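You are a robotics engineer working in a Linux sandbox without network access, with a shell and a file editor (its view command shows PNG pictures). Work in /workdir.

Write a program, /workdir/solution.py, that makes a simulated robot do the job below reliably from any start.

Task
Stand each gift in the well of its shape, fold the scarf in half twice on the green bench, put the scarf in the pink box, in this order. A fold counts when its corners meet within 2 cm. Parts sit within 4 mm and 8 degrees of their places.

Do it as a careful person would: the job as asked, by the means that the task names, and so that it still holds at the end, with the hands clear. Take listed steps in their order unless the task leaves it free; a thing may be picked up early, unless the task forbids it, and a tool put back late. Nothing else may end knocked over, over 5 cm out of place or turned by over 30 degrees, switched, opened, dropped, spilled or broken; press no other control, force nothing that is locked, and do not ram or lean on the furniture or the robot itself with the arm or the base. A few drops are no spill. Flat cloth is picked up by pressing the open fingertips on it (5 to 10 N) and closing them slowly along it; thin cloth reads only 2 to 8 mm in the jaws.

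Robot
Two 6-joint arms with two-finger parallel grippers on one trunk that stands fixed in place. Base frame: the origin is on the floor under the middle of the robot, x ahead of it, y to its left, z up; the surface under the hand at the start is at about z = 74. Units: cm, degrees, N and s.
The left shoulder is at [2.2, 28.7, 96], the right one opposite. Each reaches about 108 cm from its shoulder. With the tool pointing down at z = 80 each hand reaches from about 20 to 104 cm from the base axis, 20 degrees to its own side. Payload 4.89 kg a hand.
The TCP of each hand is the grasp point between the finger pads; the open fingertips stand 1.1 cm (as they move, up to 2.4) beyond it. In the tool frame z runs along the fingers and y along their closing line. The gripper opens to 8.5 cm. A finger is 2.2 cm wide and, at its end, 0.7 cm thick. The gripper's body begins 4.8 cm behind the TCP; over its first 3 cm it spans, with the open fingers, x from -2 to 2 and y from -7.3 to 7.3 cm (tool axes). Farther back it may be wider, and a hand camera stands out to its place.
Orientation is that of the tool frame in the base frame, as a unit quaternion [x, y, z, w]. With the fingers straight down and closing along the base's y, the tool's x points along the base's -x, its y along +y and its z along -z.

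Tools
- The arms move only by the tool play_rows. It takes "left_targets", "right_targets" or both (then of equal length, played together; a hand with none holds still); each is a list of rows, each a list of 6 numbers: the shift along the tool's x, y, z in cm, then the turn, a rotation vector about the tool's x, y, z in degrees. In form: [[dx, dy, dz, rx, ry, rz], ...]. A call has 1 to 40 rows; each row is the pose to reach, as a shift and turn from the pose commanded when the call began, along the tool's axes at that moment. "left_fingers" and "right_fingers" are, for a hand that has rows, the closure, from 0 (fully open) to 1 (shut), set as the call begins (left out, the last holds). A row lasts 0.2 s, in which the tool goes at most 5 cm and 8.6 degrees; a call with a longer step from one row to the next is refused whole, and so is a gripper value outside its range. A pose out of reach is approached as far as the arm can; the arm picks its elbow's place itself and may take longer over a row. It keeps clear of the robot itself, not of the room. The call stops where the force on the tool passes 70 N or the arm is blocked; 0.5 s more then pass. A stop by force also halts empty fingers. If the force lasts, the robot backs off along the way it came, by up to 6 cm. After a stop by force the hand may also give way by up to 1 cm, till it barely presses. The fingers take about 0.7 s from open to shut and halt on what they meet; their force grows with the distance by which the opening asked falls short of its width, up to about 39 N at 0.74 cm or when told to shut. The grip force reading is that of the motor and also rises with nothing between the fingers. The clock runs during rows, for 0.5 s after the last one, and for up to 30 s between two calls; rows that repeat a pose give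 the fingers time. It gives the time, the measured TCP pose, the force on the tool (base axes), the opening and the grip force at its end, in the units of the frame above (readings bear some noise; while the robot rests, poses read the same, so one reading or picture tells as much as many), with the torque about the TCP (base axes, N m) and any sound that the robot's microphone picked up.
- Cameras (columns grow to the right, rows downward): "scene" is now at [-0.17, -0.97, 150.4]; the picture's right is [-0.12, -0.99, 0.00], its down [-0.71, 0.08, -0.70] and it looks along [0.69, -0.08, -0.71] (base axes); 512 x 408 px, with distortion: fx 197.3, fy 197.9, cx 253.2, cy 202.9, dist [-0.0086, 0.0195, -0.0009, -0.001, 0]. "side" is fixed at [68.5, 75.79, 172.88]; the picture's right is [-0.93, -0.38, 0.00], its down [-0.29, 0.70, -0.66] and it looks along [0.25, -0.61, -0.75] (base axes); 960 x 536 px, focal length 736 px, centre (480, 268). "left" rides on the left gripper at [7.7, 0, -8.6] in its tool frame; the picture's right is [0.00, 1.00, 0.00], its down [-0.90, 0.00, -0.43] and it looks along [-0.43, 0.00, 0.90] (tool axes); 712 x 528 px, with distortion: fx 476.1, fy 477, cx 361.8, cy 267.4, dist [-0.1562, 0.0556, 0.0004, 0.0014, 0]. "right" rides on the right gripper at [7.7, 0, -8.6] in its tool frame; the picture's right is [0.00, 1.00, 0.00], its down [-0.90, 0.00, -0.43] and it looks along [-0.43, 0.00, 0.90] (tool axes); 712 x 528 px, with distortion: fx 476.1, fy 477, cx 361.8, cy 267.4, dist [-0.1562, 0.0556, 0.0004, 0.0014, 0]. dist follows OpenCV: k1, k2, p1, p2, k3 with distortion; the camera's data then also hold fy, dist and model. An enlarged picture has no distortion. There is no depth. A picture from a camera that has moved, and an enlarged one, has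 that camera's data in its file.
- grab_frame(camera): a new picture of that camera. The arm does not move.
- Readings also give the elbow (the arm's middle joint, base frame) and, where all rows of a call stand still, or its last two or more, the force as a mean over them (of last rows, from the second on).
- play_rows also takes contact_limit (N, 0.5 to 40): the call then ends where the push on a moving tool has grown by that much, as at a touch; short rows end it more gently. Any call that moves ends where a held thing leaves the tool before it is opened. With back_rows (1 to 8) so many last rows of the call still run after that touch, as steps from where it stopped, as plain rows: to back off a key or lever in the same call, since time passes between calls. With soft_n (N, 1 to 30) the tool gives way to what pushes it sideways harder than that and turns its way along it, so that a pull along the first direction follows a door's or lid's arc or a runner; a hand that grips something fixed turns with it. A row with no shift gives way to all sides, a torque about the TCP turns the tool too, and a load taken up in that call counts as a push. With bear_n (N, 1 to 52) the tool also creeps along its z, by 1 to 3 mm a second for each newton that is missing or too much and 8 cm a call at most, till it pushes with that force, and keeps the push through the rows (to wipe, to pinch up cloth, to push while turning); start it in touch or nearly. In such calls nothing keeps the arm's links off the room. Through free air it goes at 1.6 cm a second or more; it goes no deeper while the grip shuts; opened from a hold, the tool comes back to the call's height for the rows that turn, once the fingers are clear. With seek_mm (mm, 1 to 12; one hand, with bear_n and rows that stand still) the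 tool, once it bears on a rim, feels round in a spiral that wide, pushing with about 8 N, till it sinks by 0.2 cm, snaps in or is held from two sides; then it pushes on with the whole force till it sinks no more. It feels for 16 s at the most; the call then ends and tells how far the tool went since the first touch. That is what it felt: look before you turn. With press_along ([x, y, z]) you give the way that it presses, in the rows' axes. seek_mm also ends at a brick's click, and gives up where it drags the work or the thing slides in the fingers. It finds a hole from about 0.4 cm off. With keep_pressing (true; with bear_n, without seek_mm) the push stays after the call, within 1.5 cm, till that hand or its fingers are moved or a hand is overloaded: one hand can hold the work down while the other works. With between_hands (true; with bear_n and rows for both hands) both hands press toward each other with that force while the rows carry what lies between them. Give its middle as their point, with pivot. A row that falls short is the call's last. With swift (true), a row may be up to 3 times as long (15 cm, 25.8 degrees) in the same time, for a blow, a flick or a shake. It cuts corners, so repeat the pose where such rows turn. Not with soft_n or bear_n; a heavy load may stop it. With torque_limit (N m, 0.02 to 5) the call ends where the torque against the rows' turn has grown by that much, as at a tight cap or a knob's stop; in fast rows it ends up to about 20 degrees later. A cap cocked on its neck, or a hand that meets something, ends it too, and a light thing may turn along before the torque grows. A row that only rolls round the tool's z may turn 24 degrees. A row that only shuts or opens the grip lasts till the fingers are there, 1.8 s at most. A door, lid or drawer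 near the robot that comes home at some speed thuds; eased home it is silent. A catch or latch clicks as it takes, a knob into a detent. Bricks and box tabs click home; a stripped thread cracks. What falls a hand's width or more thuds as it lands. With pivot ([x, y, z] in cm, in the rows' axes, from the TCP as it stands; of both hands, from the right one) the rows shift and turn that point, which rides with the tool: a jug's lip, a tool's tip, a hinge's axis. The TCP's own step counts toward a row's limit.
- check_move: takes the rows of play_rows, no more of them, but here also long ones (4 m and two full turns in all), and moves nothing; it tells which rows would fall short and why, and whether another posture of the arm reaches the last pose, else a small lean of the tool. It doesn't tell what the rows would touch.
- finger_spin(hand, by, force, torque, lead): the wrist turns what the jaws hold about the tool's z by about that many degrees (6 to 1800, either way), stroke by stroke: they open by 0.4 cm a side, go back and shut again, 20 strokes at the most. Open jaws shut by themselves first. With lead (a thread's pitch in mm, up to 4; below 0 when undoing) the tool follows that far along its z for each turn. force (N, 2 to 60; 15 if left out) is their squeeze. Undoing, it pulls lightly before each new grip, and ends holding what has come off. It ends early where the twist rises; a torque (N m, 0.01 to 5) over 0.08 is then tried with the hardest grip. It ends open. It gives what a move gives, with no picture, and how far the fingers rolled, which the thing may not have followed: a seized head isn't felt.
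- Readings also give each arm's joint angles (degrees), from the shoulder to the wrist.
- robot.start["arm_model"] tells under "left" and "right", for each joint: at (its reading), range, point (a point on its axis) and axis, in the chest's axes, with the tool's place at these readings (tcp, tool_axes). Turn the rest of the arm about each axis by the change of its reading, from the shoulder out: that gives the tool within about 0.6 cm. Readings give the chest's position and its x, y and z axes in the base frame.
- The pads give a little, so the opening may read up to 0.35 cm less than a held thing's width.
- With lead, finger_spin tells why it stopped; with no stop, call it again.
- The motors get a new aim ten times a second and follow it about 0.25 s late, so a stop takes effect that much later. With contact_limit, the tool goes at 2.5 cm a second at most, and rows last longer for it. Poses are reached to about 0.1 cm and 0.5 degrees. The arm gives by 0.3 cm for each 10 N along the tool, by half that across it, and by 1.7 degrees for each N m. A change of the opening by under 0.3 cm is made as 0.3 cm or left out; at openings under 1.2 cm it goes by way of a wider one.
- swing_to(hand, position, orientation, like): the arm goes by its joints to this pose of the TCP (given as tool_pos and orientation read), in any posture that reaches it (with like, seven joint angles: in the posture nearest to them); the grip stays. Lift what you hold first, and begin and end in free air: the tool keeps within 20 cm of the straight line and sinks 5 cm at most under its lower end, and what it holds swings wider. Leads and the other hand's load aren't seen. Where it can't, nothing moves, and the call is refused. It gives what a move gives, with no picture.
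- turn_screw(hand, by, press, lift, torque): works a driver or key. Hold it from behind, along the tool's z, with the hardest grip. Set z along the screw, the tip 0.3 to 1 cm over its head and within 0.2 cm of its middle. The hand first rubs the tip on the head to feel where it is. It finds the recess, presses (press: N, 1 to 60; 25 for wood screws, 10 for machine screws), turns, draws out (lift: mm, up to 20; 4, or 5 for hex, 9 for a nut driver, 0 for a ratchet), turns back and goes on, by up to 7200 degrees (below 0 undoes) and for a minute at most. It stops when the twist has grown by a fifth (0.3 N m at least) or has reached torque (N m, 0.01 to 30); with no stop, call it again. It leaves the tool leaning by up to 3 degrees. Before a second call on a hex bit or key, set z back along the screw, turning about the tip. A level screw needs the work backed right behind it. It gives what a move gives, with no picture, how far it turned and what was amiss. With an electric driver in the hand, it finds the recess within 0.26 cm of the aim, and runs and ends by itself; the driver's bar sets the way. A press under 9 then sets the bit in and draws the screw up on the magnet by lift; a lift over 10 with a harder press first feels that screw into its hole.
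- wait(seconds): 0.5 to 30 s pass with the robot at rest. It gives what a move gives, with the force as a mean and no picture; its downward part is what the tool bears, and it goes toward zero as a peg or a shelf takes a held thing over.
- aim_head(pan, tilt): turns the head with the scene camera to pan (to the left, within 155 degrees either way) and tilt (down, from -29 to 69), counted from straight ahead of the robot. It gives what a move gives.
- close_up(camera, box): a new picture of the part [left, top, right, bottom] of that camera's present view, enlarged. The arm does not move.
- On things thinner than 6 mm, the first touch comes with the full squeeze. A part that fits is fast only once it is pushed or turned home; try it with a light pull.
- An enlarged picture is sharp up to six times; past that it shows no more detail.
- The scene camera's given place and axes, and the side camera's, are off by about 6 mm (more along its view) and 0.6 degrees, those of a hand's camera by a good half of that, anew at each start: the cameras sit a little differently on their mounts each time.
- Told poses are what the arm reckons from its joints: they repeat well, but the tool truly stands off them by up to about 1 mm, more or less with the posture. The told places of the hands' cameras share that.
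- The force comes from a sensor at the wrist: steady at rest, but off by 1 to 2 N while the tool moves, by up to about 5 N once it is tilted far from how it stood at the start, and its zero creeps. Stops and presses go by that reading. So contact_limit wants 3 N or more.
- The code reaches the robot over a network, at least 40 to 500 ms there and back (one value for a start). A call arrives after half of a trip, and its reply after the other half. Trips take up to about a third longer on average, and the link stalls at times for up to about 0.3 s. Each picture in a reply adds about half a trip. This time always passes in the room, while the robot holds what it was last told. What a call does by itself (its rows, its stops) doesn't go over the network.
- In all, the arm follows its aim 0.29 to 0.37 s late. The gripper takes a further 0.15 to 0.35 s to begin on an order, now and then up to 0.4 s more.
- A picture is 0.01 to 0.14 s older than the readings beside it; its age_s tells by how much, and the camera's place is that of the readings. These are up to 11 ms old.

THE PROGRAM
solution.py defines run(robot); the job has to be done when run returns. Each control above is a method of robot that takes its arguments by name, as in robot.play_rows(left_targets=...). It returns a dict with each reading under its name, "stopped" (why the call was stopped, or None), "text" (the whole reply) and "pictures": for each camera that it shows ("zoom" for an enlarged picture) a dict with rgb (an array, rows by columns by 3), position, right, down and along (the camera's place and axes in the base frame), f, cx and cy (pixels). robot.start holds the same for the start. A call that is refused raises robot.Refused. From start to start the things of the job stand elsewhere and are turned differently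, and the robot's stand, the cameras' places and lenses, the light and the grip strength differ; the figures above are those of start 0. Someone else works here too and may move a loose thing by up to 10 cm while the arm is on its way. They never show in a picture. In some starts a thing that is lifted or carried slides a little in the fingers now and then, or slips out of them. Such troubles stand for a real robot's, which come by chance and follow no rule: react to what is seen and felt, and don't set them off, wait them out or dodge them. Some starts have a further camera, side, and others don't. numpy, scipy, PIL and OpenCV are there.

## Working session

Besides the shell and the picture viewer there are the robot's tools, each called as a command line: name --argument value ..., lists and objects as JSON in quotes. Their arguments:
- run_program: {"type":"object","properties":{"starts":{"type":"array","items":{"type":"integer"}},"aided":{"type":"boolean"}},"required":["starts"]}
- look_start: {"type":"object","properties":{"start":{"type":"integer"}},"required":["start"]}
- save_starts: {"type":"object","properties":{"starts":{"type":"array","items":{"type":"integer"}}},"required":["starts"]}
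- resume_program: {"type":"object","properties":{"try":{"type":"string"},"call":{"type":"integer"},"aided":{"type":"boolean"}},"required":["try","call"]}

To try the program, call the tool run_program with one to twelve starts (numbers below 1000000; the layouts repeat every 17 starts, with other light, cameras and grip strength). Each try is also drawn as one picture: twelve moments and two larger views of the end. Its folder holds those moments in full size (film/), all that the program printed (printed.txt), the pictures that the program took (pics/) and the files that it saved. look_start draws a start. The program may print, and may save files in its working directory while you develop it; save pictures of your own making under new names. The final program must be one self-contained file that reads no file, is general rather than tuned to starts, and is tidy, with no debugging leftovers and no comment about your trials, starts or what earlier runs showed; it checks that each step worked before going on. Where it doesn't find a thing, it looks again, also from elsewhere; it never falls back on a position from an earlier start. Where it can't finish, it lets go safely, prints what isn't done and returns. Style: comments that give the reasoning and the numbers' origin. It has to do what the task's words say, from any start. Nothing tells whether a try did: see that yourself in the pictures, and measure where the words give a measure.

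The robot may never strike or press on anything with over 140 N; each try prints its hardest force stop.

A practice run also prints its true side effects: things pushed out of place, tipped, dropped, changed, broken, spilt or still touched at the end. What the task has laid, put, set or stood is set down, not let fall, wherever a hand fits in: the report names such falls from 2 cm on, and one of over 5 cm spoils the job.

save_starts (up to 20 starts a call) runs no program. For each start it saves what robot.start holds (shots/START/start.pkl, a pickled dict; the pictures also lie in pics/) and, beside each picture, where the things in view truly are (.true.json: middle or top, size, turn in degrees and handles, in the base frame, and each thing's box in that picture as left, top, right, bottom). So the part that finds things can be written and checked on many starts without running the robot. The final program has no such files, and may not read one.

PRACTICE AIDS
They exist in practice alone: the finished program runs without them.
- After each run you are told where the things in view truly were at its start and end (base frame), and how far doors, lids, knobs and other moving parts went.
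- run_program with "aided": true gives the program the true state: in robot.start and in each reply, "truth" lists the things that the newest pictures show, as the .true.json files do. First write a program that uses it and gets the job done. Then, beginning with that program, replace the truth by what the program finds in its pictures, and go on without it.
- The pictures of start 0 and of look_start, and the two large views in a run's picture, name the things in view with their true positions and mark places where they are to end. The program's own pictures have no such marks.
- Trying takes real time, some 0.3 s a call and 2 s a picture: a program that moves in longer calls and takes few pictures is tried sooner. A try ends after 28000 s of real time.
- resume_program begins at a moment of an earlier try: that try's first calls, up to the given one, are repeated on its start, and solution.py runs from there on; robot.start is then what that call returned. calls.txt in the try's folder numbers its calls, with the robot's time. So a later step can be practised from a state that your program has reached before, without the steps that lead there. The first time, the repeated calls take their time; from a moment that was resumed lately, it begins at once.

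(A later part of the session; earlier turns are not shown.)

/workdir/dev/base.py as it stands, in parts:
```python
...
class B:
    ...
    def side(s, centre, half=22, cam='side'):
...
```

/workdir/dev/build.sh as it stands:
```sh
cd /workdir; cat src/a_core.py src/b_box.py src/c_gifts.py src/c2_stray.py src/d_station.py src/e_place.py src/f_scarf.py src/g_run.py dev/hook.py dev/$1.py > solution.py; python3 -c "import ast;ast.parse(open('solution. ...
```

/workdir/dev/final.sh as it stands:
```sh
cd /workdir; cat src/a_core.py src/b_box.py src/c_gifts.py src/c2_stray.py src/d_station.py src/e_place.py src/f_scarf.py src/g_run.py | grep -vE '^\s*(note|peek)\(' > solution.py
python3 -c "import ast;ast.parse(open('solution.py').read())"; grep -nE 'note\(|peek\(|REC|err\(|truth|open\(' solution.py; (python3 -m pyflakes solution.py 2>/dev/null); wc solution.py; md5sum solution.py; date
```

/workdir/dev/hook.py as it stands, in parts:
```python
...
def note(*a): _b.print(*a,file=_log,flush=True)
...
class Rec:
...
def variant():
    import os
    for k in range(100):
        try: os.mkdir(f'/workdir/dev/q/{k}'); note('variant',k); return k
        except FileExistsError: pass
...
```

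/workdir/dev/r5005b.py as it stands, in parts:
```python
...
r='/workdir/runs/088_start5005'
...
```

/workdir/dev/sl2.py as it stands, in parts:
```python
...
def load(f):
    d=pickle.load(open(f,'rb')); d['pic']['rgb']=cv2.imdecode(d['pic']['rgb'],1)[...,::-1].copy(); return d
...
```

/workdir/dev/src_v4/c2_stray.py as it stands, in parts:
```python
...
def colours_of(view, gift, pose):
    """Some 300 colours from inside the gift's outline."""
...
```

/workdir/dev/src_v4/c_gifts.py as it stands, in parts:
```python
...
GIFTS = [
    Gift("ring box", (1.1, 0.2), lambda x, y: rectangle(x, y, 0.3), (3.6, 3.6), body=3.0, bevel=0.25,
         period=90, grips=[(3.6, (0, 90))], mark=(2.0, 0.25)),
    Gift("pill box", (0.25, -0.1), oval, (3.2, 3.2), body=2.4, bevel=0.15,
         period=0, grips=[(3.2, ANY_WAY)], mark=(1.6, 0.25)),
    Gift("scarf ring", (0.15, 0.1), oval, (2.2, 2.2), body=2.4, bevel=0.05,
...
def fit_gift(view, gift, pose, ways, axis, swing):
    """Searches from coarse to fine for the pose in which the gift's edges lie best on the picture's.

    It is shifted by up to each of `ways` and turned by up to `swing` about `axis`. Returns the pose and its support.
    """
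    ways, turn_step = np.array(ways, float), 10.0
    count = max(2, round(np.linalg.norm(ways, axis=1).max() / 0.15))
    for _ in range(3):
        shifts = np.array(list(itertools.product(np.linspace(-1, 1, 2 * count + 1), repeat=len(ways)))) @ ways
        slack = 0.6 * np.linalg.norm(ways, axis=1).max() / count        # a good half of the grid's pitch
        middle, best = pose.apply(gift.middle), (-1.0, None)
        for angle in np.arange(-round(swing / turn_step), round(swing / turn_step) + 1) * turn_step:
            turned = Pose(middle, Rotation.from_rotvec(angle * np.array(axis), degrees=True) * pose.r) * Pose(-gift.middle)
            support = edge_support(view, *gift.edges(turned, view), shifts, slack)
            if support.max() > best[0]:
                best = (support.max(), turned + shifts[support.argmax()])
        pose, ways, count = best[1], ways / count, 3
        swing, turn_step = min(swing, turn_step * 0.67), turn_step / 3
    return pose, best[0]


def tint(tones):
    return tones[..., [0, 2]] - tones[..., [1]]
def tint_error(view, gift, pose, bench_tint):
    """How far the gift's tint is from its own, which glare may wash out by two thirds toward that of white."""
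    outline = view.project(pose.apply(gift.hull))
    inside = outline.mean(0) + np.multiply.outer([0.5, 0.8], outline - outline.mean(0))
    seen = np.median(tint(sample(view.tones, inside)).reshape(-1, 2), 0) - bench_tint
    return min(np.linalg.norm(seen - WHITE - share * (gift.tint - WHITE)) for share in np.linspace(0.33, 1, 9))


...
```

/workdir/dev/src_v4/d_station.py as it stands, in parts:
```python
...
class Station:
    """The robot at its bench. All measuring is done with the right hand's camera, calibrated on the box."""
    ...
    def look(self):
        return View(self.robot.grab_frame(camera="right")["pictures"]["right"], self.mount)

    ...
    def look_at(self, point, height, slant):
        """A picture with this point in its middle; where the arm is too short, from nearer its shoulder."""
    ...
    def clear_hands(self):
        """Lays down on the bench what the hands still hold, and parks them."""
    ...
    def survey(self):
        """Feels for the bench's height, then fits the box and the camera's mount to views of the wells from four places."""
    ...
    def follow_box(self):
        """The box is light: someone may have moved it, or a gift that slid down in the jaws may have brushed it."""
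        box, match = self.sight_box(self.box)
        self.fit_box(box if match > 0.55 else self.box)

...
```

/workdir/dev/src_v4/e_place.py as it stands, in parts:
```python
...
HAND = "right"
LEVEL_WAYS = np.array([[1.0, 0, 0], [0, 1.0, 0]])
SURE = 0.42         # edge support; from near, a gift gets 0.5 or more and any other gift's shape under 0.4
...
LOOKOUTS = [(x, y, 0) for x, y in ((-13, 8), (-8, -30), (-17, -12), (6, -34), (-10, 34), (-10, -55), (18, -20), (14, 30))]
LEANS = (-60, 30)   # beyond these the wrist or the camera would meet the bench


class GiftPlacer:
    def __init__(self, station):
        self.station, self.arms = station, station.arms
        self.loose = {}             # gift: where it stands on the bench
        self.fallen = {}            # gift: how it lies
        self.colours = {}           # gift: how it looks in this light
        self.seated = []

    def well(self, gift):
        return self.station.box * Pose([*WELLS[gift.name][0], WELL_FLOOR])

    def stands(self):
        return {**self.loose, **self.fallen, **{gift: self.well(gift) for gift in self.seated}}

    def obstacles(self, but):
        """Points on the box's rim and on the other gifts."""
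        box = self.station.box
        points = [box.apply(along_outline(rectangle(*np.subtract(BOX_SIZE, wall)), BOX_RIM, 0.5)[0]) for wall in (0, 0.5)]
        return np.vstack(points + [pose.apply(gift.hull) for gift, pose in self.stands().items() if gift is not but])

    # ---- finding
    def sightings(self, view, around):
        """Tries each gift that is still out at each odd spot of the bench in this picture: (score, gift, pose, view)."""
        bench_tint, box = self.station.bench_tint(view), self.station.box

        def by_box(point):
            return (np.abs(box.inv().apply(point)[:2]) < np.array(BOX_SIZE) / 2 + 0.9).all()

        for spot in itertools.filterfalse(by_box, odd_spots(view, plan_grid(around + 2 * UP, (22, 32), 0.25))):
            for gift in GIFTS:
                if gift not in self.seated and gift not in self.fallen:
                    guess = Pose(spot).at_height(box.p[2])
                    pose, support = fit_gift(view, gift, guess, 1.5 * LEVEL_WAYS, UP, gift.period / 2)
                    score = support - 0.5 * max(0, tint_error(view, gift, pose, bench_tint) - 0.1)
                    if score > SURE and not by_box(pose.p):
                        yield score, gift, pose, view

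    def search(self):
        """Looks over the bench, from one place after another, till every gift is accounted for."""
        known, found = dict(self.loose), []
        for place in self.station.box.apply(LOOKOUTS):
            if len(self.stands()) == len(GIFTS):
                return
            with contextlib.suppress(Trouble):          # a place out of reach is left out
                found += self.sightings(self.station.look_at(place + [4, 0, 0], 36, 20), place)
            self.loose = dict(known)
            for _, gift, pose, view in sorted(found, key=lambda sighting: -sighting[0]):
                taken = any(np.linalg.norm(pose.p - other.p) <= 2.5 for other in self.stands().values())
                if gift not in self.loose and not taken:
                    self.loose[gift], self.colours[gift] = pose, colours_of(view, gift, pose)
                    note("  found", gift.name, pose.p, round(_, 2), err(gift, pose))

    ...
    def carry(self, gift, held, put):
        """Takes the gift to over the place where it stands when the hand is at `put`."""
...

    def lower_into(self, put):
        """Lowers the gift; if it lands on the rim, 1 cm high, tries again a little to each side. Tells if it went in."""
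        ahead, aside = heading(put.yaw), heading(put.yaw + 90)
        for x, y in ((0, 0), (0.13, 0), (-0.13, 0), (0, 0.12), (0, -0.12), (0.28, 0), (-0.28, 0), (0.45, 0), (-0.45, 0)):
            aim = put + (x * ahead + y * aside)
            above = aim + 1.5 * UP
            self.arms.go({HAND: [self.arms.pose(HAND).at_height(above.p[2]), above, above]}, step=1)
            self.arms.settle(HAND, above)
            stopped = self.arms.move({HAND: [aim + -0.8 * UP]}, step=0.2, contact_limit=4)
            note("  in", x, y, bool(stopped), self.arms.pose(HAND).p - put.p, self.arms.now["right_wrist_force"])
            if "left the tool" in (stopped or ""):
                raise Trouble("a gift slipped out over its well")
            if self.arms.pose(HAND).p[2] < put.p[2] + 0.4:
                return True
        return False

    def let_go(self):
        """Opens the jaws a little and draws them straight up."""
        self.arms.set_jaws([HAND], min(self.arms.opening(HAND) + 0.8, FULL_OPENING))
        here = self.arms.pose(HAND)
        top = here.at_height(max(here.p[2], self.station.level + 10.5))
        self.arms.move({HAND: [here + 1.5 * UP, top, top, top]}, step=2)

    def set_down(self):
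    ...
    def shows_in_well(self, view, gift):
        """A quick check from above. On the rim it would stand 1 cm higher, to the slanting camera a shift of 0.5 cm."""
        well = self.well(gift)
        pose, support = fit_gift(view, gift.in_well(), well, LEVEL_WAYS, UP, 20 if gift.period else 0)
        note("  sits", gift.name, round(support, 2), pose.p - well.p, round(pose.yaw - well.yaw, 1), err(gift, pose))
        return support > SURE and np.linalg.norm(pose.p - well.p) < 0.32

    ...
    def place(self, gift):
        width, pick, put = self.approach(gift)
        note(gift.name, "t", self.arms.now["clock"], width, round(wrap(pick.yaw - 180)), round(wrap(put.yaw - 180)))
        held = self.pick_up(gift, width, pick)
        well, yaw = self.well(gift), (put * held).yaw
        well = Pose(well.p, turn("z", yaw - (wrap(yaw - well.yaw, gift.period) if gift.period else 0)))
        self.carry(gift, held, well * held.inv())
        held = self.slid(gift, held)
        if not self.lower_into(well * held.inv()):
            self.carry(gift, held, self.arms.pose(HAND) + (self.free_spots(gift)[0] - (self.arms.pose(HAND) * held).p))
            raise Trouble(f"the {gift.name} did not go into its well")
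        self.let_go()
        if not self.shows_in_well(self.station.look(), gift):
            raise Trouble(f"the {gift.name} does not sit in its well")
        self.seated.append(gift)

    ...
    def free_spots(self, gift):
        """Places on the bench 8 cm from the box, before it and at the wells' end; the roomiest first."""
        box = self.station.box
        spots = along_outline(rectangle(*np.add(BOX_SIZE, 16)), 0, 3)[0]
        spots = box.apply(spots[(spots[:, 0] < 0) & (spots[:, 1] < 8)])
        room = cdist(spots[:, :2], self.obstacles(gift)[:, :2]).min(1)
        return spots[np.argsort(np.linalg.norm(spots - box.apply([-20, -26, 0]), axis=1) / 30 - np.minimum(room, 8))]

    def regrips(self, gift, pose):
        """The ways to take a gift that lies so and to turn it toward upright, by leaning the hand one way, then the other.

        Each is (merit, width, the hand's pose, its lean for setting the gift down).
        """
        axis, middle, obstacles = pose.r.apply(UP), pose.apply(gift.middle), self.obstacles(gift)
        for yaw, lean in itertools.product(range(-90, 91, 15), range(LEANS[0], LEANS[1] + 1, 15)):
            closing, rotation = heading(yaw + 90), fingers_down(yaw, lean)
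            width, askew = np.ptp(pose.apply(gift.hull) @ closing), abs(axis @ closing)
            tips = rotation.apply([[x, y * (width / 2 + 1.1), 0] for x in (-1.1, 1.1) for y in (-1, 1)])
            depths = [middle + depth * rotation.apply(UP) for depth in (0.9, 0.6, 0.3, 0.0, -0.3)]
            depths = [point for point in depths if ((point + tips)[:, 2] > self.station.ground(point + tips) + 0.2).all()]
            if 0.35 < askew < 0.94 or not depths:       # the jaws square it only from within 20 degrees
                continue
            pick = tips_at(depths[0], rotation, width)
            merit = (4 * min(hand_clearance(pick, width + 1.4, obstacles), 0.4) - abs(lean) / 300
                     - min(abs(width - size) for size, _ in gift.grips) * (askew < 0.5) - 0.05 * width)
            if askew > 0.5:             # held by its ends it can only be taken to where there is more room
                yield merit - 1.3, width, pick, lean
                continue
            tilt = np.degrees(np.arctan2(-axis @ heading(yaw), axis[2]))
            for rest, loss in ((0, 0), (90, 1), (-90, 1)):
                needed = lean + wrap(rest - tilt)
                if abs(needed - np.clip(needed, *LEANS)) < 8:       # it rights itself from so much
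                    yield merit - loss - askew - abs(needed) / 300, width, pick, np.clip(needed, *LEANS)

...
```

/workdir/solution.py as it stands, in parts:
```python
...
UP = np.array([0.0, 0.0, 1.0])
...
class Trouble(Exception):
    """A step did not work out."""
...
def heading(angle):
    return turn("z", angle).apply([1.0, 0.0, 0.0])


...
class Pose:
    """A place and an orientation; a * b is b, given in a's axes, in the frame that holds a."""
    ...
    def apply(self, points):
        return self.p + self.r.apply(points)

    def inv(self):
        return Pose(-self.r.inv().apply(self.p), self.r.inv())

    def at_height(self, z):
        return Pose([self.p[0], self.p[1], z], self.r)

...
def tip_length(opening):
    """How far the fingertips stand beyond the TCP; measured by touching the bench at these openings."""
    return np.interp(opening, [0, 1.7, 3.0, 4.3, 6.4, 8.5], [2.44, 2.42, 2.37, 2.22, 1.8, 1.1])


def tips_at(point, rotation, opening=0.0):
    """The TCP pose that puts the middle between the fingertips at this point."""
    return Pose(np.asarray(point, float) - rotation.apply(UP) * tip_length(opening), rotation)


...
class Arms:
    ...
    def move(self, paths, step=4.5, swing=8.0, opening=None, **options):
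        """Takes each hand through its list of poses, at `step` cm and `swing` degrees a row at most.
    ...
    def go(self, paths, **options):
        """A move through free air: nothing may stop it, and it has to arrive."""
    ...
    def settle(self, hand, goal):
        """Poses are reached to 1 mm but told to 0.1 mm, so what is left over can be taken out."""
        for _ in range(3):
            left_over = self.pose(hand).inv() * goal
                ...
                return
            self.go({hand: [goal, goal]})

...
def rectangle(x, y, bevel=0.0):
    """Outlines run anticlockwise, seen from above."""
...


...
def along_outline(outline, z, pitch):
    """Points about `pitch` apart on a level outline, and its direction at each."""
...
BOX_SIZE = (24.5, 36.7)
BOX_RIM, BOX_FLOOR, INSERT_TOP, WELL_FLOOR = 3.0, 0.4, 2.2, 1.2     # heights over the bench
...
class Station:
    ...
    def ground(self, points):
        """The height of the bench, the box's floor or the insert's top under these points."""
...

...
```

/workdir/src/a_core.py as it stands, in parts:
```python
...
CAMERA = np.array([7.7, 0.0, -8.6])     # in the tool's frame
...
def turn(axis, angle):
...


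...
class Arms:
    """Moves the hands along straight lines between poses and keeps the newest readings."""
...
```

```bash
cd /workdir; rm -rf dev/src_v5; cp -r src dev/src_v5; python3 - <<'E'
import re
p='src/e_place.py'; s=open(p).read()
def rep(a,b):
    global s
    assert s.count(a)==1,(s.count(a),a); s=s.replace(a,b)
rep('''LEANS = (-60, 30)   # beyond these the wrist or the camera would meet the bench
''','''LEANS = (-60, 30)   # beyond these the wrist or the camera would meet the bench
WELL_DEPTH = INSERT_TOP - WELL_FLOOR
# Where a gift is lowered in turn, along and across the fingers: in steps of a well's play, and last on its middle again.
FEELERS = [(0, 0), (0.13, 0), (-0.13, 0), (0.28, 0), (0, 0.12), (0, -0.12), (-0.28, 0), (0.45, 0), (-0.45, 0), (0, 0)]
''')
rep('''        self.seated = []

''','''        self.losses = dict.fromkeys(GIFTS, 0)
        self.seated = []

''')
rep('''    def obstacles(self, but):
        """Points on the box's rim and on the other gifts."""
        box = self.station.box
        points = [box.apply(along_outline(rectangle(*np.subtract(BOX_SIZE, wall)), BOX_RIM, 0.5)[0]) for wall in (0, 0.5)]
        return np.vstack(points + [pose.apply(gift.hull) for gift, pose in self.stands().items() if gift is not but])
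''','''    def wanted(self):
        """The gifts to look out for on the bench. One that was lost three times is given up."""
        return [gift for gift in GIFTS if gift not in self.seated and gift not in self.fallen and self.losses[gift] < 3]

    def box_rim(self):
        edges = [along_outline(rectangle(*np.subtract(BOX_SIZE, wall)), BOX_RIM, 0.5)[0] for wall in (0, 0.5)]
        return self.station.box.apply(np.vstack(edges))

    def obstacles(self, but):
        """Points on the box's rim and on the other gifts."""
        others = [pose.apply(gift.hull) for gift, pose in self.stands().items() if gift is not but]
        return np.vstack([self.box_rim()] + others)
''')
rep('''            for gift in GIFTS:
                if gift not in self.seated and gift not in self.fallen:
                    guess = Pose(spot).at_height(box.p[2])
                    pose, support = fit_gift(view, gift, guess, 1.5 * LEVEL_WAYS, UP, gift.period / 2)
                    score = support - 0.5 * max(0, tint_error(view, gift, pose, bench_tint) - 0.1)
                    if score > SURE and not by_box(pose.p):
                        yield score, gift, pose, view
''','''            for gift in self.wanted():
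                pose, support = fit_gift(view, gift, Pose(spot).at_height(box.p[2]), 1.5 * LEVEL_WAYS, UP, gift.period / 2)
                score = support - 0.5 * max(0, tint_error(view, gift, pose, bench_tint) - 0.1)
                if score > SURE and not by_box(pose.p):
                    yield score, gift, pose, view
''')
rep('''            if len(self.stands()) == len(GIFTS):
                return
''','''            if all(gift in self.loose for gift in self.wanted()):
                return
''')
rep('''                    return pose
        raise Trouble(f"the {gift.name} is lost")
''','''                    return pose
        self.losses[gift] += 1
        raise Trouble(f"the {gift.name} is lost")
''')
a=s.index('    def lower_into(self, put):'); b=s.index('    def let_go(self):')
s=s[:a]+'''    def lower_into(self, put):
        """Lowers the gift; if it lands on the rim, tries again a little to each side. Tells if it went in.

        It may yet slide in the jaws and then comes to rest early even in its well. So the highest rest counts as the rim.
        """
        ahead, aside = heading(put.yaw), heading(put.yaw + 90)
        rest, rim = put.p[2], put.p[2] + WELL_DEPTH
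        for x, y in FEELERS:
            aim = put + (x * ahead + y * aside)
            above = aim.at_height(rest + WELL_DEPTH + 0.5)
            self.arms.go({HAND: [self.arms.pose(HAND).at_height(above.p[2])] * 2 + [above] * 2}, step=1)
            self.arms.settle(HAND, above)
            stopped = self.arms.move({HAND: [aim + -0.8 * UP]}, step=0.2, contact_limit=4)
            note("  in", x, y, bool(stopped), self.arms.pose(HAND).p - put.p, self.arms.now["right_wrist_force"])
            if "left the tool" in (stopped or ""):
                raise Trouble("a gift slipped out over its well")
            rest = self.arms.pose(HAND).p[2]
            if rest < rim - 0.6 * WELL_DEPTH:
                return True
            rim = max(rim, rest)
        return False

'''+s[b:]
rep('''            self.carry(gift, held, self.arms.pose(HAND) + (self.free_spots(gift)[0] - (self.arms.pose(HAND) * held).p))
''','''            hand = self.arms.pose(HAND)
            on_rim = (hand * held).at_height(well.p[2] + WELL_DEPTH)
            self.carry(gift, hand.inv() * on_rim, hand + (self.free_spots(gift)[0] - on_rim.p))
''')
rep('''        axis, middle, obstacles = pose.r.apply(UP), pose.apply(gift.middle), self.obstacles(gift)
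''','''        axis, middle, obstacles, rim = pose.r.apply(UP), pose.apply(gift.middle), self.obstacles(gift), self.box_rim()
''')
rep('''            depths = [point for point in depths if ((point + tips)[:, 2] > self.station.ground(point + tips) + 0.2).all()]
            if 0.35 < askew < 0.94 or not depths:       # the jaws square it only from within 20 degrees
                continue
            pick = tips_at(depths[0], rotation, width)
''','''            depths = [point for point in depths if ((point + tips)[:, 2] > self.station.ground(point + tips) + 0.2).all()]
            picks = [tips_at(point, rotation, width) for point in depths]
            pick = next((pick for pick in picks if not shuts_on(pick, width, rim)), None)     # that would lift the box
            if 0.35 < askew < 0.94 or pick is None:     # the jaws square it only from within 20 degrees
                continue
''')
open(p,'w').write(s)
p='src/c_gifts.py'; s=open(p).read()
s=s.rstrip('\n')+'''


def shuts_on(pose, width, points):
    """Whether any of these points would come between the fingers as they shut on a thing of this width."""
    x, y, z = pose.inv().apply(points).T
    return ((np.abs(x) < 0.8) & (np.abs(y) < width / 2 + 0.7) & (z < tip_length(width) + 0.15)).any()
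'''
open(p,'w').write(s)
E
sh dev/final.sh; awk 'length>124' solution.py; python3 dev/r5005b.py | head -14; sed -n 205,216p runs/088_start5005/calls.txt; grep -n grab runs/088_start5005/calls.txt | sed -n 36,46p
```

```text
 1463  9990 79464 solution.py
d0b44d54ebc7e9542aa2aa16bcbcd176  solution.py
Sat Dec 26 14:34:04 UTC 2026
[ 84.04 -23.41  74.  ] [ 80.71 -25.17  74.  ] -4.043812794976342 0.6747985482215881
[ 80.61 -25.18  74.  ] -3.610832867259807 0.6384180790960452
[ -2.54 -16.12   3.24] 62.110341752275126 [-0.88 -0.04  0.47] 0.41816607
0.54 w 3.9 yaw 0 lean 0 -> -60 tips [ -2.54 -16.12   3.24] clear 0.28 rim 0.49 between depth -0.24 minx 9.0
0.33 w 4.4 yaw -15 lean 0 -> -60 tips [ -2.54 -16.12   3.24] clear 0.50 rim 0.52 between depth -0.24 minx 9.0
0.14 w 3.9 yaw 0 lean 15 -> 13 tips [ -2.46 -16.11   3.53] clear 0.49 rim 0.49 between depth -0.3 minx 9.0
-0.18 w 4.4 yaw -15 lean 15 -> -46 tips [ -2.61 -16.1    3.53] clear 0.27 rim 0.52 between depth -0.27 minx 9.0
-0.33 w 3.9 yaw 0 lean 15 -> -47 tips [ -2.62 -16.12   3.53] clear 0.06 rim 0.50 between depth -0.31 minx 9.0
-0.34 w 3.9 yaw 0 lean 0 -> 28 tips [ -2.54 -16.12   3.24] clear 0.28 rim 0.49 between depth -0.24 minx 9.0
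-0.56 w 4.4 yaw -15 lean 15 -> 14 tips [ -2.46 -16.13   3.53] clear 0.52 rim 0.52 between depth -0.28 minx 9.0
-0.56 w 4.4 yaw -15 lean 0 -> 29 tips [ -2.54 -16.12   3.24] clear 0.50 rim 0.52 between depth -0.24 minx 9.0
-0.57 w 3.9 yaw 0 lean 30 -> -32 tips [ -2.69 -16.13   3.5 ] clear 0.00 rim 0.20 between depth 0.04 minx 1.07
-0.76 w 3.9 yaw 0 lean 30 -> -2 tips [ -2.39 -16.11   3.5 ] clear 0.18 rim 0.18 between depth -0.06 minx 9.0
-1.27 w 4.4 yaw -15 lean 30 -> -31 tips [ -2.69 -16.09   3.5 ] clear 0.00 rim 0.20 between depth -0.01 minx 9.0
205 271.0 s play_rows
206 272.3 s play_rows
207 273.3 s play_rows
208 274.4 s play_rows
209 275.4 s play_rows
210 276.5 s play_rows
211 277.7 s play_rows
212 278.8 s play_rows
213 279.8 s play_rows
214 280.9 s play_rows
215 282.1 s play_rows
216 283.4 s play_rows
179:179 240.1 s grab_frame
184:184 243.8 s grab_frame
193:193 252.8 s grab_frame
195:195 259.0 s grab_frame
247:247 322.0 s grab_frame
250:250 325.3 s grab_frame
253:253 328.5 s grab_frame
256:256 331.7 s grab_frame
259:259 336.6 s grab_frame
262:262 339.9 s grab_frame
265:265 343.1 s grab_frame
```

```bash
cd /workdir; head -3 runs/089_start5005/calls.txt; cat > dev/g28.py <<'E'
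def run(robot):
    R=Rec(robot); R.start.setdefault('truth',[]); S=Station.__new__(Station); R.job=S; S.robot=R; S.arms=A=Arms(R)
    S.mount=np.array([0.25,0.21,-0.81,-0.19,-0.19,-0.24]); S.level=74.0; S.box=Pose([84.04,-23.41,74.0],turn('z',-0.04))
    S.camera_in_hand=Pose(CAMERA,Rotation.from_matrix(np.array([[0,1,0],[-.9026,0,-.4305],[-.4305,0,.9026]]).T))
    if 'right_tool_pos' not in A.now: A.now=R.wait(seconds=0.5)
    G=GiftPlacer(S); g=GIFTS[5]; A.asked['right']=0.6; G.seated=GIFTS[:5]
    hand=A.pose('right'); held=hand.inv()*Pose([89.77,-37.98,79.43],turn('z',-179.49))
    well=G.well(g); well=Pose(well.p,turn('z',180-0.04)); put=well*held.inv()
    try:
        note('in?',G.lower_into(put)); G.let_go()
        ok=G.shows_in_well(S.look(),g); note('shows',ok)
        if ok: G.seated.append(g)
        else: S.follow_box(); G.fallen[g]=G.well(g); G.colours[g]=colours_of(S.look_at(G.well(g).p,30,20),g,G.well(g))
        G.run()
    except Trouble as t: note('TROUBLE',t)
    S.clear_hands()
E
sh dev/build.sh g28
```

```text
1 2.9 s play_rows
2 3.1 s check_move
3 5.1 s play_rows
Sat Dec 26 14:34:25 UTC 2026
```

resume_program --try "088_start5005" --call 195 --aided true

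```text
start 5005: the program crashed; ended at 326 s after 57 calls; force stops 0; side effects: none; picture: runs/090_start5005/film.png
truly, at the start (base frame, cm): ring box middle [60.8, -14.6, 75.5], turned -74.0 degrees; scent bottle middle [64.6, -46.4, 76.2], turned 46.0 degrees; pill box middle [64.0, -3.5, 75.2], turned 1.0 degrees; lipstick case middle [75.6, -52.6, 77.2], turned -64.0 degrees; scarf ring middle [66.5, -15.7, 75.2], turned 20.0 degrees; brooch box middle [81.5, -49.6, 75.4], turned -109.0 degrees; locket box middle [59.4, -30.5, 75.3], turned 130.0 degrees; scarf middle [85.1, 19.9, 74.1], its own corners [[66.5, 36.7, 74.0], [67.7, 1.6, 74.0], [103.7, 2.8, 74.0], [102.5, 38.2, 74.0]], 100% lying open; green bench top [92.7, -17.5, 74.0], turned -90.0 degrees; pink box top [84.0, -17.5, 74.4], turned -90.0 degrees; pink box middle [84.0, -23.5, 75.5], turned -90.0 degrees
truly, at the end (base frame, cm): ring box middle [92.7, -32.8, 76.7], turned -90.0 degrees; scent bottle middle [89.8, -38.2, 77.3], turned 89.0 degrees; pill box middle [86.9, -32.8, 76.4], turned 1.0 degrees; lipstick case middle [84.1, -38.2, 78.4], turned -90.0 degrees; scarf ring middle [81.2, -32.8, 76.4], turned 21.0 degrees; brooch box middle [78.2, -38.2, 76.5], turned 90.0 degrees; locket box middle [75.3, -32.9, 76.5], turned -92.0 degrees; scarf middle [85.1, 19.9, 74.1], its own corners [[66.5, 36.7, 74.0], [67.7, 1.6, 74.0], [103.7, 2.8, 74.0], [102.5, 38.2, 74.0]], 100% lying open; green bench top [92.7, -17.5, 74.0], turned -90.0 degrees; pink box top [84.0, -17.5, 74.4], turned -90.0 degrees; pink box middle [84.0, -23.5, 75.5], turned -90.0 degrees; folded teal t-shirt middle [78.6, 62.9, 79.2], turned -91.0 degrees; folded teal t-shirt middle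 [79.4, 62.3, 77.1], turned -89.0 degrees; folded teal t-shirt middle [79.2, 62.7, 75.0], turned -89.0 degrees
truly, parts that move: ink pad lid turns from 0 (shut) to 175 (open) degrees: -0 at the start, -0 to -0 on the way, -0 at the end
Traceback (most recent call last):
  File "solution.py", line 1591, in run
    G.run()
    ~~~~~^^
  File "solution.py", line 1120, in run
    self.place_all()
    ~~~~~~~~~~~~~~^^
  File "solution.py", line 1109, in place_all
    self.recover(gift, near)
    ~~~~~~~~~~~~^^^^^^^^^^^^
  File "solution.py", line 1064, in recover
    pose = self.locate(gift, near)
  File "solution.py", line 812, in locate
    point, score = best_blob(views, self.colours[gift], grid)
                                    ~~~~~~~~~~~~^^^^^^
KeyError: <<run_path>.Gift object at 0x7f6c5d2b8c30>
```

```bash
cd /workdir; cut -c1-200 runs/090_start5005/log.txt
```

```text
  in 0 0 True [0.04 0.   0.03] [0.3, -0.4, 0.6]
in? True
  sits scent bottle 0.54 [ 0.02 -0.1   0.  ] -2.2 err [ 0.05 -0.07  0.05] tilt 0
shows True
  found lipstick case [ 75.72 -52.52  74.  ] 0.6 err [0.12 0.08 0.  ] tilt 0
  hover lipstick case 0.66 [0.   0.02 0.  ] err [0.12 0.1  0.  ] tilt 0
lipstick case t 280.8 2.1 26 0
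  grip 2.08 0.48 [0.11 0.   5.71] err [-0.    0.04 -0.  ] tilt 0
  slid 0.0 0.53 err [ 0.06  0.06 -0.01] tilt 0
  in 0 0 True [ 0.02 -0.07  0.  ] [0.0, -0.7, 0.4]
  sits lipstick case 0.61 [0.06 0.05 0.  ] -1.1 err [-0.01  0.08  0.  ] tilt 0
  refit [ 0.03 -0.    0.  ] 0.01 0.64
  final ring box 0.64 [ 0.    0.   -0.15]
  final pill box 0.57 [-0.15  0.    0.15]
  final scarf ring 0.55 [ 0.    0.15 -0.15]
  final locket box 0.6 [-0.15  0.   -0.45]
  final brooch box 0.63 [0.15 0.   0.  ]
  final scent bottle 0.49 [ 0.    0.   -0.15]
  final lipstick case 0.58 [0. 0. 0.]
```

```bash
cd /workdir; grep -H "  final " runs/*/log.txt | python3 -c "
import sys,re,numpy as np
n=0
for l in sys.stdin:
    m=re.search(r'final (.*?) ([\d.]+) \[(.*)\]',l)
    if not m: continue
    s=np.array(m[3].split(),float); n+=1
    if float(m[2])<.47 or np.linalg.norm(s+[0,0,.08])>.26: print(l.strip(),round(np.linalg.norm(s+[0,0,.08]),2))
print(n)"; ls runs/090_start5005/pics | grep png | tr '\n' ' '; python3 - <<'E'
import pickle,glob
for f in sorted(glob.glob('/workdir/runs/090_start5005/p0*.pkl')):
    d=pickle.load(open(f,'rb')); print(f[-8:],d['tag'])
E
```

```text
runs/046_start1735/log.txt:  final scent bottle 0.47 [ 0.15 -0.15 -0.3 ] 0.31
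runs/046_start1760/log.txt:  final pill box 0.58 [-0.15 -0.15  0.3 ] 0.44
runs/046_start1760/log.txt:  final locket box 0.57 [-0.15 -0.15 -0.3 ] 0.31
runs/046_start1760/log.txt:  final pill box 0.57 [-0.15 -0.15  0.15] 0.31
runs/058_start1771/log.txt:  final ring box 0.64 [ 0.    0.15 -0.3 ] 0.27
runs/058_start1771/log.txt:  final brooch box 0.64 [ 0.15  0.   -0.3 ] 0.27
runs/058_start1773/log.txt:  final ring box 0.63 [ 0.15  0.15 -0.3 ] 0.31
runs/058_start1780/log.txt:  final locket box 0.59 [-0.15  0.   -0.45] 0.4
runs/058_start1783/log.txt:  final ring box 0.6 [ 0.15 -0.15 -0.3 ] 0.31
runs/064_start2044/log.txt:  final pill box 0.59 [-0.15  0.    0.15] 0.27
runs/064_start2046/log.txt:  final ring box 0.63 [ 0.15  0.15 -0.3 ] 0.31
runs/064_start2047/log.txt:  final pill box 0.59 [-0.15 -0.15  0.15] 0.31
runs/064_start2048/log.txt:  final locket box 0.52 [ 0.    0.15 -0.3 ] 0.27
runs/064_start2048/log.txt:  final scent bottle 0.49 [ 0.    0.15 -0.3 ] 0.27
runs/064_start2053/log.txt:  final locket box 0.59 [-0.15  0.   -0.45] 0.4
runs/064_start2054/log.txt:  final ring box 0.6 [ 0.15  0.15 -0.3 ] 0.31
runs/064_start2054/log.txt:  final locket box 0.57 [-0.15  0.   -0.45] 0.4
runs/064_start2054/log.txt:  final lipstick case 0.57 [-0.15  0.15  0.15] 0.31
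runs/064_start2056/log.txt:  final ring box 0.62 [ 0.15  0.   -0.3 ] 0.27
runs/064_start2056/log.txt:  final pill box 0.58 [-0.15  0.    0.15] 0.27
runs/090_start5005/log.txt:  final pill box 0.57 [-0.15  0.    0.15] 0.27
runs/090_start5005/log.txt:  final locket box 0.6 [-0.15  0.   -0.45] 0.4
124
225_right.png 234_right.png 238_right.png 241_right.png 246_right.png 255_right.png 257_right.png 266_right.png 270_right.png 273_right.png 277_right.png 280_right.png 283_right.png 286_right.png p000.pkl <module> _run_code _run_module_as_main
p001.pkl search place_all
p002.pkl search place_all
p003.pkl approach place place_all
p004.pkl pick_up place place_all
p005.pkl slid place place_all
p006.pkl place place_all <module>
p007.pkl look_round fit_box <module>
p008.pkl look_round fit_box <module>
p009.pkl look_round fit_box <module>
p010.pkl look_round locate recover place_all
p011.pkl look_round locate recover place_all
p012.pkl look_round locate recover place_all
```

```bash
cd /workdir; for r in 046_start1760 058_start1780 064_start2053 064_start2054; do echo == $r; grep -A6 "final lipstick" runs/$r/log.txt | cut -c1-150 | head -8; done; grep -h "stray" runs/0[4-9]*/log.txt | cut -c1-140 | head -40
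```

```text
== 046_start1760
  final lipstick case 0.57 [ 0.   -0.15  0.  ]
  marks [2.7, 0.6]
  stray pill box 0.57 0.61 [ 87.21 -37.96  74.94] 6 err [ 0.18 -0.05 -0.26] tilt 0
  final pill box 0.57 [-0.15 -0.15  0.15]
END 329.0
edge 57.62412353749231 -10.154252778612442 0.0
  piece [28.59 21.93] 7.8 37.02 35.46 near [ 7.94 36.8 ] [12.64  2.01] views 3
== 058_start1780
  final lipstick case 0.61 [-0.15  0.    0.  ]
  marks [0.3, 0.5]
  stray locket box 0.74 0.64 [ 75.31 -27.81  77.58] 172 err [ 0.17 -0.08 -0.21] tilt 0
  final locket box 0.62 [ 0.   0.  -0.3]
END 353.2
edge 57.544209335308665 -0.10244719002665548 0.0
  piece [32.07 22.86] 3.9 37.27 35.41 near [12.34 39.08] [14.72  4.09] views 2
== 064_start2053
  final lipstick case 0.56 [0. 0. 0.]
  marks [1.4, 1.3]
  stray locket box 0.8 0.62 [ 75.69 -43.05  75.07] 9 err [ 0.21 -0.14 -0.14] tilt 0
  final locket box 0.63 [ 0.    0.   -0.15]
END 379.3
edge 57.64815004662253 -15.127732032201255 0.0
  piece [29.32 24.82] 5.2 36.86 35.43 near [ 9.39 40.53] [12.66  5.57] views 3
== 064_start2054
  final lipstick case 0.57 [-0.15  0.15  0.15]
  marks [0.8, 0.7]
  stray locket box 0.81 0.6 [ 75.61 -42.79  75.16] 7 err [ 0.15  0.05 -0.05] tilt 0
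  final locket box 0.6 [ 0.   0.  -0.3]
END 381.4
edge 57.70779670605211 -15.05390697469874 0.0
  piece [30.66 24.34] -2.5 36.99 35.42 near [13.22 42.7 ] [11.47  7.63] views 3
  stray ring box 0.79 0.66 [ 73.08 -23.91  76.11] 88 err [-0.13 -0.02 -0.02] tilt 90
  stray ring box 0.82 0.55 [ 63.68 -24.99  75.67] 88 err [ 0.02 -0.09 -0.08] tilt 90
  stray ring box 0.85 0.6 [ 64.55 -23.53  73.92] 0 err [-0.05 -0.03 -0.08] tilt 0
  stray pill box 0.72 0.63 [ 70.13 -26.9   75.63] 91 err [0.03 0.   0.01] tilt 90
  stray pill box 0.74 0.63 [ 60.27 -21.29  75.7 ] 93 err [-0.    0.06  0.04] tilt 90
  stray pill box 0.74 0.62 [ 64.89 -23.48  75.62] 88 err [-0.01  0.01  0.06] tilt 90
  stray pill box 0.73 0.6 [ 64.92 -23.25  75.57] 89 err [ 0.02 -0.06 -0.01] tilt 90
  stray pill box 0.73 0.62 [ 64.88 -24.44  75.66] 89 err [-0.02 -0.05  0.08] tilt 90
  stray pill box 0.74 0.61 [ 64.83 -23.46  75.53] 88 err [-0.07  0.04 -0.03] tilt 90
  stray scarf ring 0.52 0.55 [ 76.15 -33.36  75.95] 56 err [ 0.05 -0.02 -0.08] tilt 122
  stray scarf ring 0.57 0.64 [ 63.6  -20.39  73.92] 2 err [-0.1  -0.05 -0.08] tilt 180
  stray scarf ring 0.53 0.62 [ 63.64 -20.39  73.9 ] 2 err [-0.07 -0.05 -0.1 ] tilt 180
  stray scarf ring 0.5 0.6 [ 63.75 -20.5   73.88] 6 err [-0.01 -0.1  -0.13] tilt 180
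  stray locket box 0.7 0.65 [ 74.01 -24.93  75.96] 94 err [ 0.   -0.04  0.08] tilt 90
  stray locket box 0.74 0.59 [ 60.82 -41.47  75.37] 89 err [-0.08 -0.06 -0.  ] tilt 90
  stray locket box 0.72 0.58 [ 63.18 -40.76  73.9 ] 0 err [-0.02 -0.06 -0.1 ] tilt 0
  stray brooch box 0.76 0.6 [ 71.92 -29.78  76.95] 1 err [-0.01  0.02 -0.  ] tilt 0
  stray scent bottle 0.73 0.5 [ 74.23 -37.84  75.98] 1 err [-0.03 -0.04 -0.17] tilt 0
  stray lipstick case 0.45 0.6 [ 85.09 -38.73  76.17] 0 err [-0.01 -0.03 -0.03] tilt 0
  stray locket box 0.79 0.56 [ 61.88 -39.64  73.93] 0 err [ 0.08 -0.04 -0.07] tilt 0
  stray pill box 0.57 0.61 [ 87.21 -37.96  74.94] 6 err [ 0.18 -0.05 -0.26] tilt 0
  stray pill box 0.74 0.57 [ 70.83 -16.55  74.04] 1 err [0.03 0.07 0.04] tilt 180
  stray scarf ring 0.54 0.66 [ 65.51 -15.89  74.02] 11 err [ 0.13 -0.18 -0.  ] tilt 0
  stray locket box 0.74 0.64 [ 75.31 -27.81  77.58] 172 err [ 0.17 -0.08 -0.21] tilt 0
  stray pill box 0.56 0.61 [68.17 10.73 74.03] 2 err [-0.05  0.06  0.03] tilt 0
  stray brooch box 0.72 0.59 [ 64.53 -55.19  73.95] 1 err [-0.03  0.   -0.1 ] tilt 0
  stray ring box 0.88 0.61 [ 78.85 -44.07  75.97] 1 err [ 0.02 -0.05 -0.23] tilt 0
  stray ring box 0.86 0.58 [ 65.28 -59.98  73.97] 1 err [ 0.05 -0.08 -0.03] tilt 0
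  stray locket box 0.8 0.62 [ 75.69 -43.05  75.07] 9 err [ 0.21 -0.14 -0.14] tilt 0
  stray locket box 0.81 0.6 [ 75.61 -42.79  75.16] 7 err [ 0.15  0.05 -0.05] tilt 0
  stray ring box 0.88 0.61 [ 92.69 -47.84  78.17] 177 err [-0.03 -0.02 -0.03] tilt 0
  stray locket box 0.71 0.57 [ 66.44 -34.44  74.12] 0 err [-0.06 -0.04  0.12] tilt 0
```

```bash
cd /workdir; cat > dev/g29.py <<'E'
def run(robot):
    R=Rec(robot); S=Station(R); S.survey(); G=GiftPlacer(S); v=variant()
    lies=[(0,.5),(.25,.5),(0,1.0),(0,1.5),(-.25,.4),(0,.8),(0,1.3)]
    s0=G.slid
    def slid(gift,held):
        held=s0(gift,held); hand=G.arms.pose(HAND); x,z=lies[(GIFTS.index(gift)+3*v)%7]; note('  LIE',x,z)
        return hand.inv()*(hand*held+(x*heading(hand.yaw)+z*UP))
    G.slid=slid
    try: G.run()
    except Trouble as t: note('TROUBLE',t)
    S.clear_hands()
E
rm -rf dev/q; mkdir dev/q; sh dev/build.sh g29
```

```text
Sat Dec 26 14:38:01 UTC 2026
```

run_program --starts '[5005,5002,5008]' --aided true

```text
start 5005: the program ran to its end; ended at 852 s after 635 calls; force stops 0; side effects: none; picture: runs/091_start5005/film.png
truly, at the start (base frame, cm): ring box middle [60.8, -14.6, 75.5], turned -74.0 degrees; scent bottle middle [64.6, -46.4, 76.2], turned 46.0 degrees; pill box middle [64.0, -3.5, 75.2], turned 1.0 degrees; lipstick case middle [75.6, -52.6, 77.2], turned -64.0 degrees; scarf ring middle [66.5, -15.7, 75.2], turned 20.0 degrees; brooch box middle [81.5, -49.6, 75.4], turned -109.0 degrees; locket box middle [59.4, -30.5, 75.3], turned 130.0 degrees; scarf middle [85.1, 19.9, 74.1], its own corners [[66.5, 36.7, 74.0], [67.7, 1.6, 74.0], [103.7, 2.8, 74.0], [102.5, 38.2, 74.0]], 100% lying open; green bench top [92.7, -17.5, 74.0], turned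 -90.0 degrees; pink box top [84.0, -17.5, 74.4], turned -90.0 degrees; pink box middle [84.0, -23.5, 75.5], turned -90.0 degrees
truly, at the end (base frame, cm): ring box middle [92.8, -32.9, 76.7], turned -91.0 degrees; scent bottle middle [89.8, -38.1, 77.3], turned 90.0 degrees; pill box middle [86.9, -32.8, 76.4], turned 2.0 degrees; lipstick case middle [84.1, -38.3, 78.4], turned -90.0 degrees; scarf ring middle [81.2, -32.8, 76.4], turned 97.0 degrees; brooch box middle [78.3, -38.3, 76.5], turned -30.0 degrees; locket box middle [75.3, -32.8, 76.5], turned -90.0 degrees; scarf middle [85.1, 19.9, 74.1], its own corners [[66.5, 36.7, 74.0], [67.7, 1.6, 74.0], [103.7, 2.8, 74.0], [102.5, 38.2, 74.0]], 100% lying open; green bench top [92.7, -17.5, 74.0], turned -90.0 degrees; pink box top [84.1, -17.5, 74.4], turned -90.0 degrees; ink pad lid middle [35.0, -71.3, 79.4], turned to -0.0 degrees (shut 0.0, open 175.0); ink pad middle [35.0, -71.4, 78.6], turned 180.0 degrees; folded teal t-shirt middle [78.6, 62.9, 79.2], turned -91.0 degrees; folded teal t-shirt middle [79.4, 62.3, 77.1], turned -89.0 degrees; folded teal t-shirt middle [79.2, 62.7, 75.0], turned -89.0 degrees
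truly, parts that move: ink pad lid turns from 0 (shut) to 175 (open) degrees: -0 at the start, -0 to -0 on the way, -0 at the end
Trying again, as the ring box does not sit in its well.
Trying again, as a move was stopped: stopped in row 6 (right hand): the held thing left the tool; the commanded pose is now the measured one.
Trying again, as a move was stopped: stopped in row 11 (right hand): the held thing left the tool; the commanded pose is now the measured one.
Trying again, as a move was stopped: stopped in row 5 (right hand): the held thing left the tool; the commanded pose is now the measured one.
Trying again, as the jaws do not read the width of the scarf ring.
Trying again, as the scarf ring is lost.

start 5002: the program ran to its end; ended at 441 s after 295 calls; force stops 0; side effects: none; picture: runs/091_start5002/film.png
truly, at the start (base frame, cm): ring box middle [65.6, -23.2, 75.5], turned 67.0 degrees; scent bottle middle [67.1, -36.7, 76.2], turned 130.0 degrees; pill box middle [64.3, -13.7, 75.2], turned -26.0 degrees; lipstick case middle [60.9, -54.0, 77.2], turned 68.0 degrees; scarf ring middle [67.7, -56.6, 75.2], turned -68.0 degrees; brooch box middle [62.6, -47.4, 75.4], turned 69.0 degrees; locket box middle [66.2, -30.0, 75.3], turned -21.0 degrees; scarf middle [84.4, 13.3, 74.1], its own corners [[65.1, 29.4, 74.0], [67.8, -5.7, 74.0], [103.7, -3.0, 74.0], [101.0, 32.4, 74.0]], 100% lying open; green bench top [92.8, -22.5, 74.0], turned -90.0 degrees; pink box top [84.0, -22.5, 74.4], turned -90.0 degrees
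truly, at the end (base frame, cm): ring box middle [92.7, -38.0, 76.7], turned 90.0 degrees; scent bottle middle [89.7, -43.2, 77.3], turned 90.0 degrees; pill box middle [86.8, -37.9, 76.4], turned -26.0 degrees; lipstick case middle [84.0, -43.3, 78.4], turned 90.0 degrees; scarf ring middle [81.1, -37.9, 76.4], turned -68.0 degrees; brooch box middle [78.1, -43.3, 76.5], turned 30.0 degrees; locket box middle [75.1, -37.8, 76.5], turned -90.0 degrees; scarf middle [84.4, 13.3, 74.1], its own corners [[65.1, 29.4, 74.0], [67.8, -5.7, 74.0], [103.7, -3.0, 74.0], [101.0, 32.4, 74.0]], 100% lying open; green bench top [92.8, -22.5, 74.0], turned -90.0 degrees; pink box top [83.9, -22.6, 74.4], turned -90.0 degrees; ink pad lid middle [35.0, -76.3, 79.4], turned to -0.0 degrees (shut 0.0, open 175.0); ink pad middle [35.0, -76.4, 78.6], turned -180.0 degrees; folded teal t-shirt middle [78.6, 58.0, 79.2], turned -91.0 degrees; folded teal t-shirt middle [79.3, 57.4, 77.1], turned -89.0 degrees; folded teal t-shirt middle [79.2, 57.7, 75.0], turned -89.0 degrees
truly, parts that move: ink pad lid turns from 0 (shut) to 175 (open) degrees: -0 at the start, -0 to -0 on the way, -0 at the end

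start 5008: the program ran to its end; ended at 825 s after 529 calls; force stops 0; side effects: none; picture: runs/091_start5008/film.png
truly, at the start (base frame, cm): ring box middle [61.2, -0.5, 75.5], turned 143.0 degrees; scent bottle middle [61.1, -33.9, 76.2], turned -116.0 degrees; pill box middle [64.8, -16.1, 75.2], turned -84.0 degrees; lipstick case middle [84.1, -49.4, 77.2], turned -84.0 degrees; scarf ring middle [65.1, -22.4, 75.2], turned -97.0 degrees; brooch box middle [73.0, -52.2, 75.4], turned -157.0 degrees; locket box middle [67.2, -31.1, 75.3], turned -58.0 degrees; scarf middle [85.4, 20.4, 74.1], its own corners [[65.2, 35.3, 74.0], [69.9, 0.5, 74.0], [105.6, 5.2, 74.0], [100.9, 40.3, 74.0]], 100% lying open; green bench top [92.7, -17.5, 74.0], turned -90.0 degrees; pink box top [84.0, -17.5, 74.4], turned -90.0 degrees; pink box middle [84.0, -23.5, 75.5], turned -90.0 degrees
truly, at the end (base frame, cm): ring box middle [92.5, -33.0, 76.7], turned -180.0 degrees; scent bottle middle [89.5, -38.2, 77.3], turned 90.0 degrees; pill box middle [86.6, -32.9, 76.4], turned -97.0 degrees; lipstick case middle [83.6, -38.4, 78.4], turned -90.0 degrees; scarf ring middle [80.8, -33.0, 76.4], turned -97.0 degrees; brooch box middle [77.9, -38.3, 76.5], turned 90.0 degrees; locket box middle [75.0, -33.0, 76.5], turned -89.0 degrees; scarf middle [85.4, 20.4, 74.1], its own corners [[65.2, 35.3, 74.0], [69.9, 0.5, 74.0], [105.6, 5.2, 74.0], [100.9, 40.3, 74.0]], 100% lying open; green bench top [92.7, -17.5, 74.0], turned -90.0 degrees; pink box top [83.8, -17.6, 74.4], turned -90.0 degrees; ink pad lid middle [35.0, -71.3, 79.4], turned to -0.0 degrees (shut 0.0, open 175.0); ink pad middle [35.0, -71.4, 78.6], turned 180.0 degrees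; folded teal t-shirt middle [78.6, 62.9, 79.2], turned -91.0 degrees; folded teal t-shirt middle [79.4, 62.3, 77.1], turned -89.0 degrees; folded teal t-shirt middle [79.2, 62.7, 75.0], turned -89.0 degrees
truly, parts that move: ink pad lid turns from 0 (shut) to 175 (open) degrees: -0 at the start, -0 to -0 on the way, -0 at the end
Trying again, as the pill box is not where it was seen.
Trying again, as the locket box did not go into its well.
Trying again, as the lipstick case did not go into its well.
```

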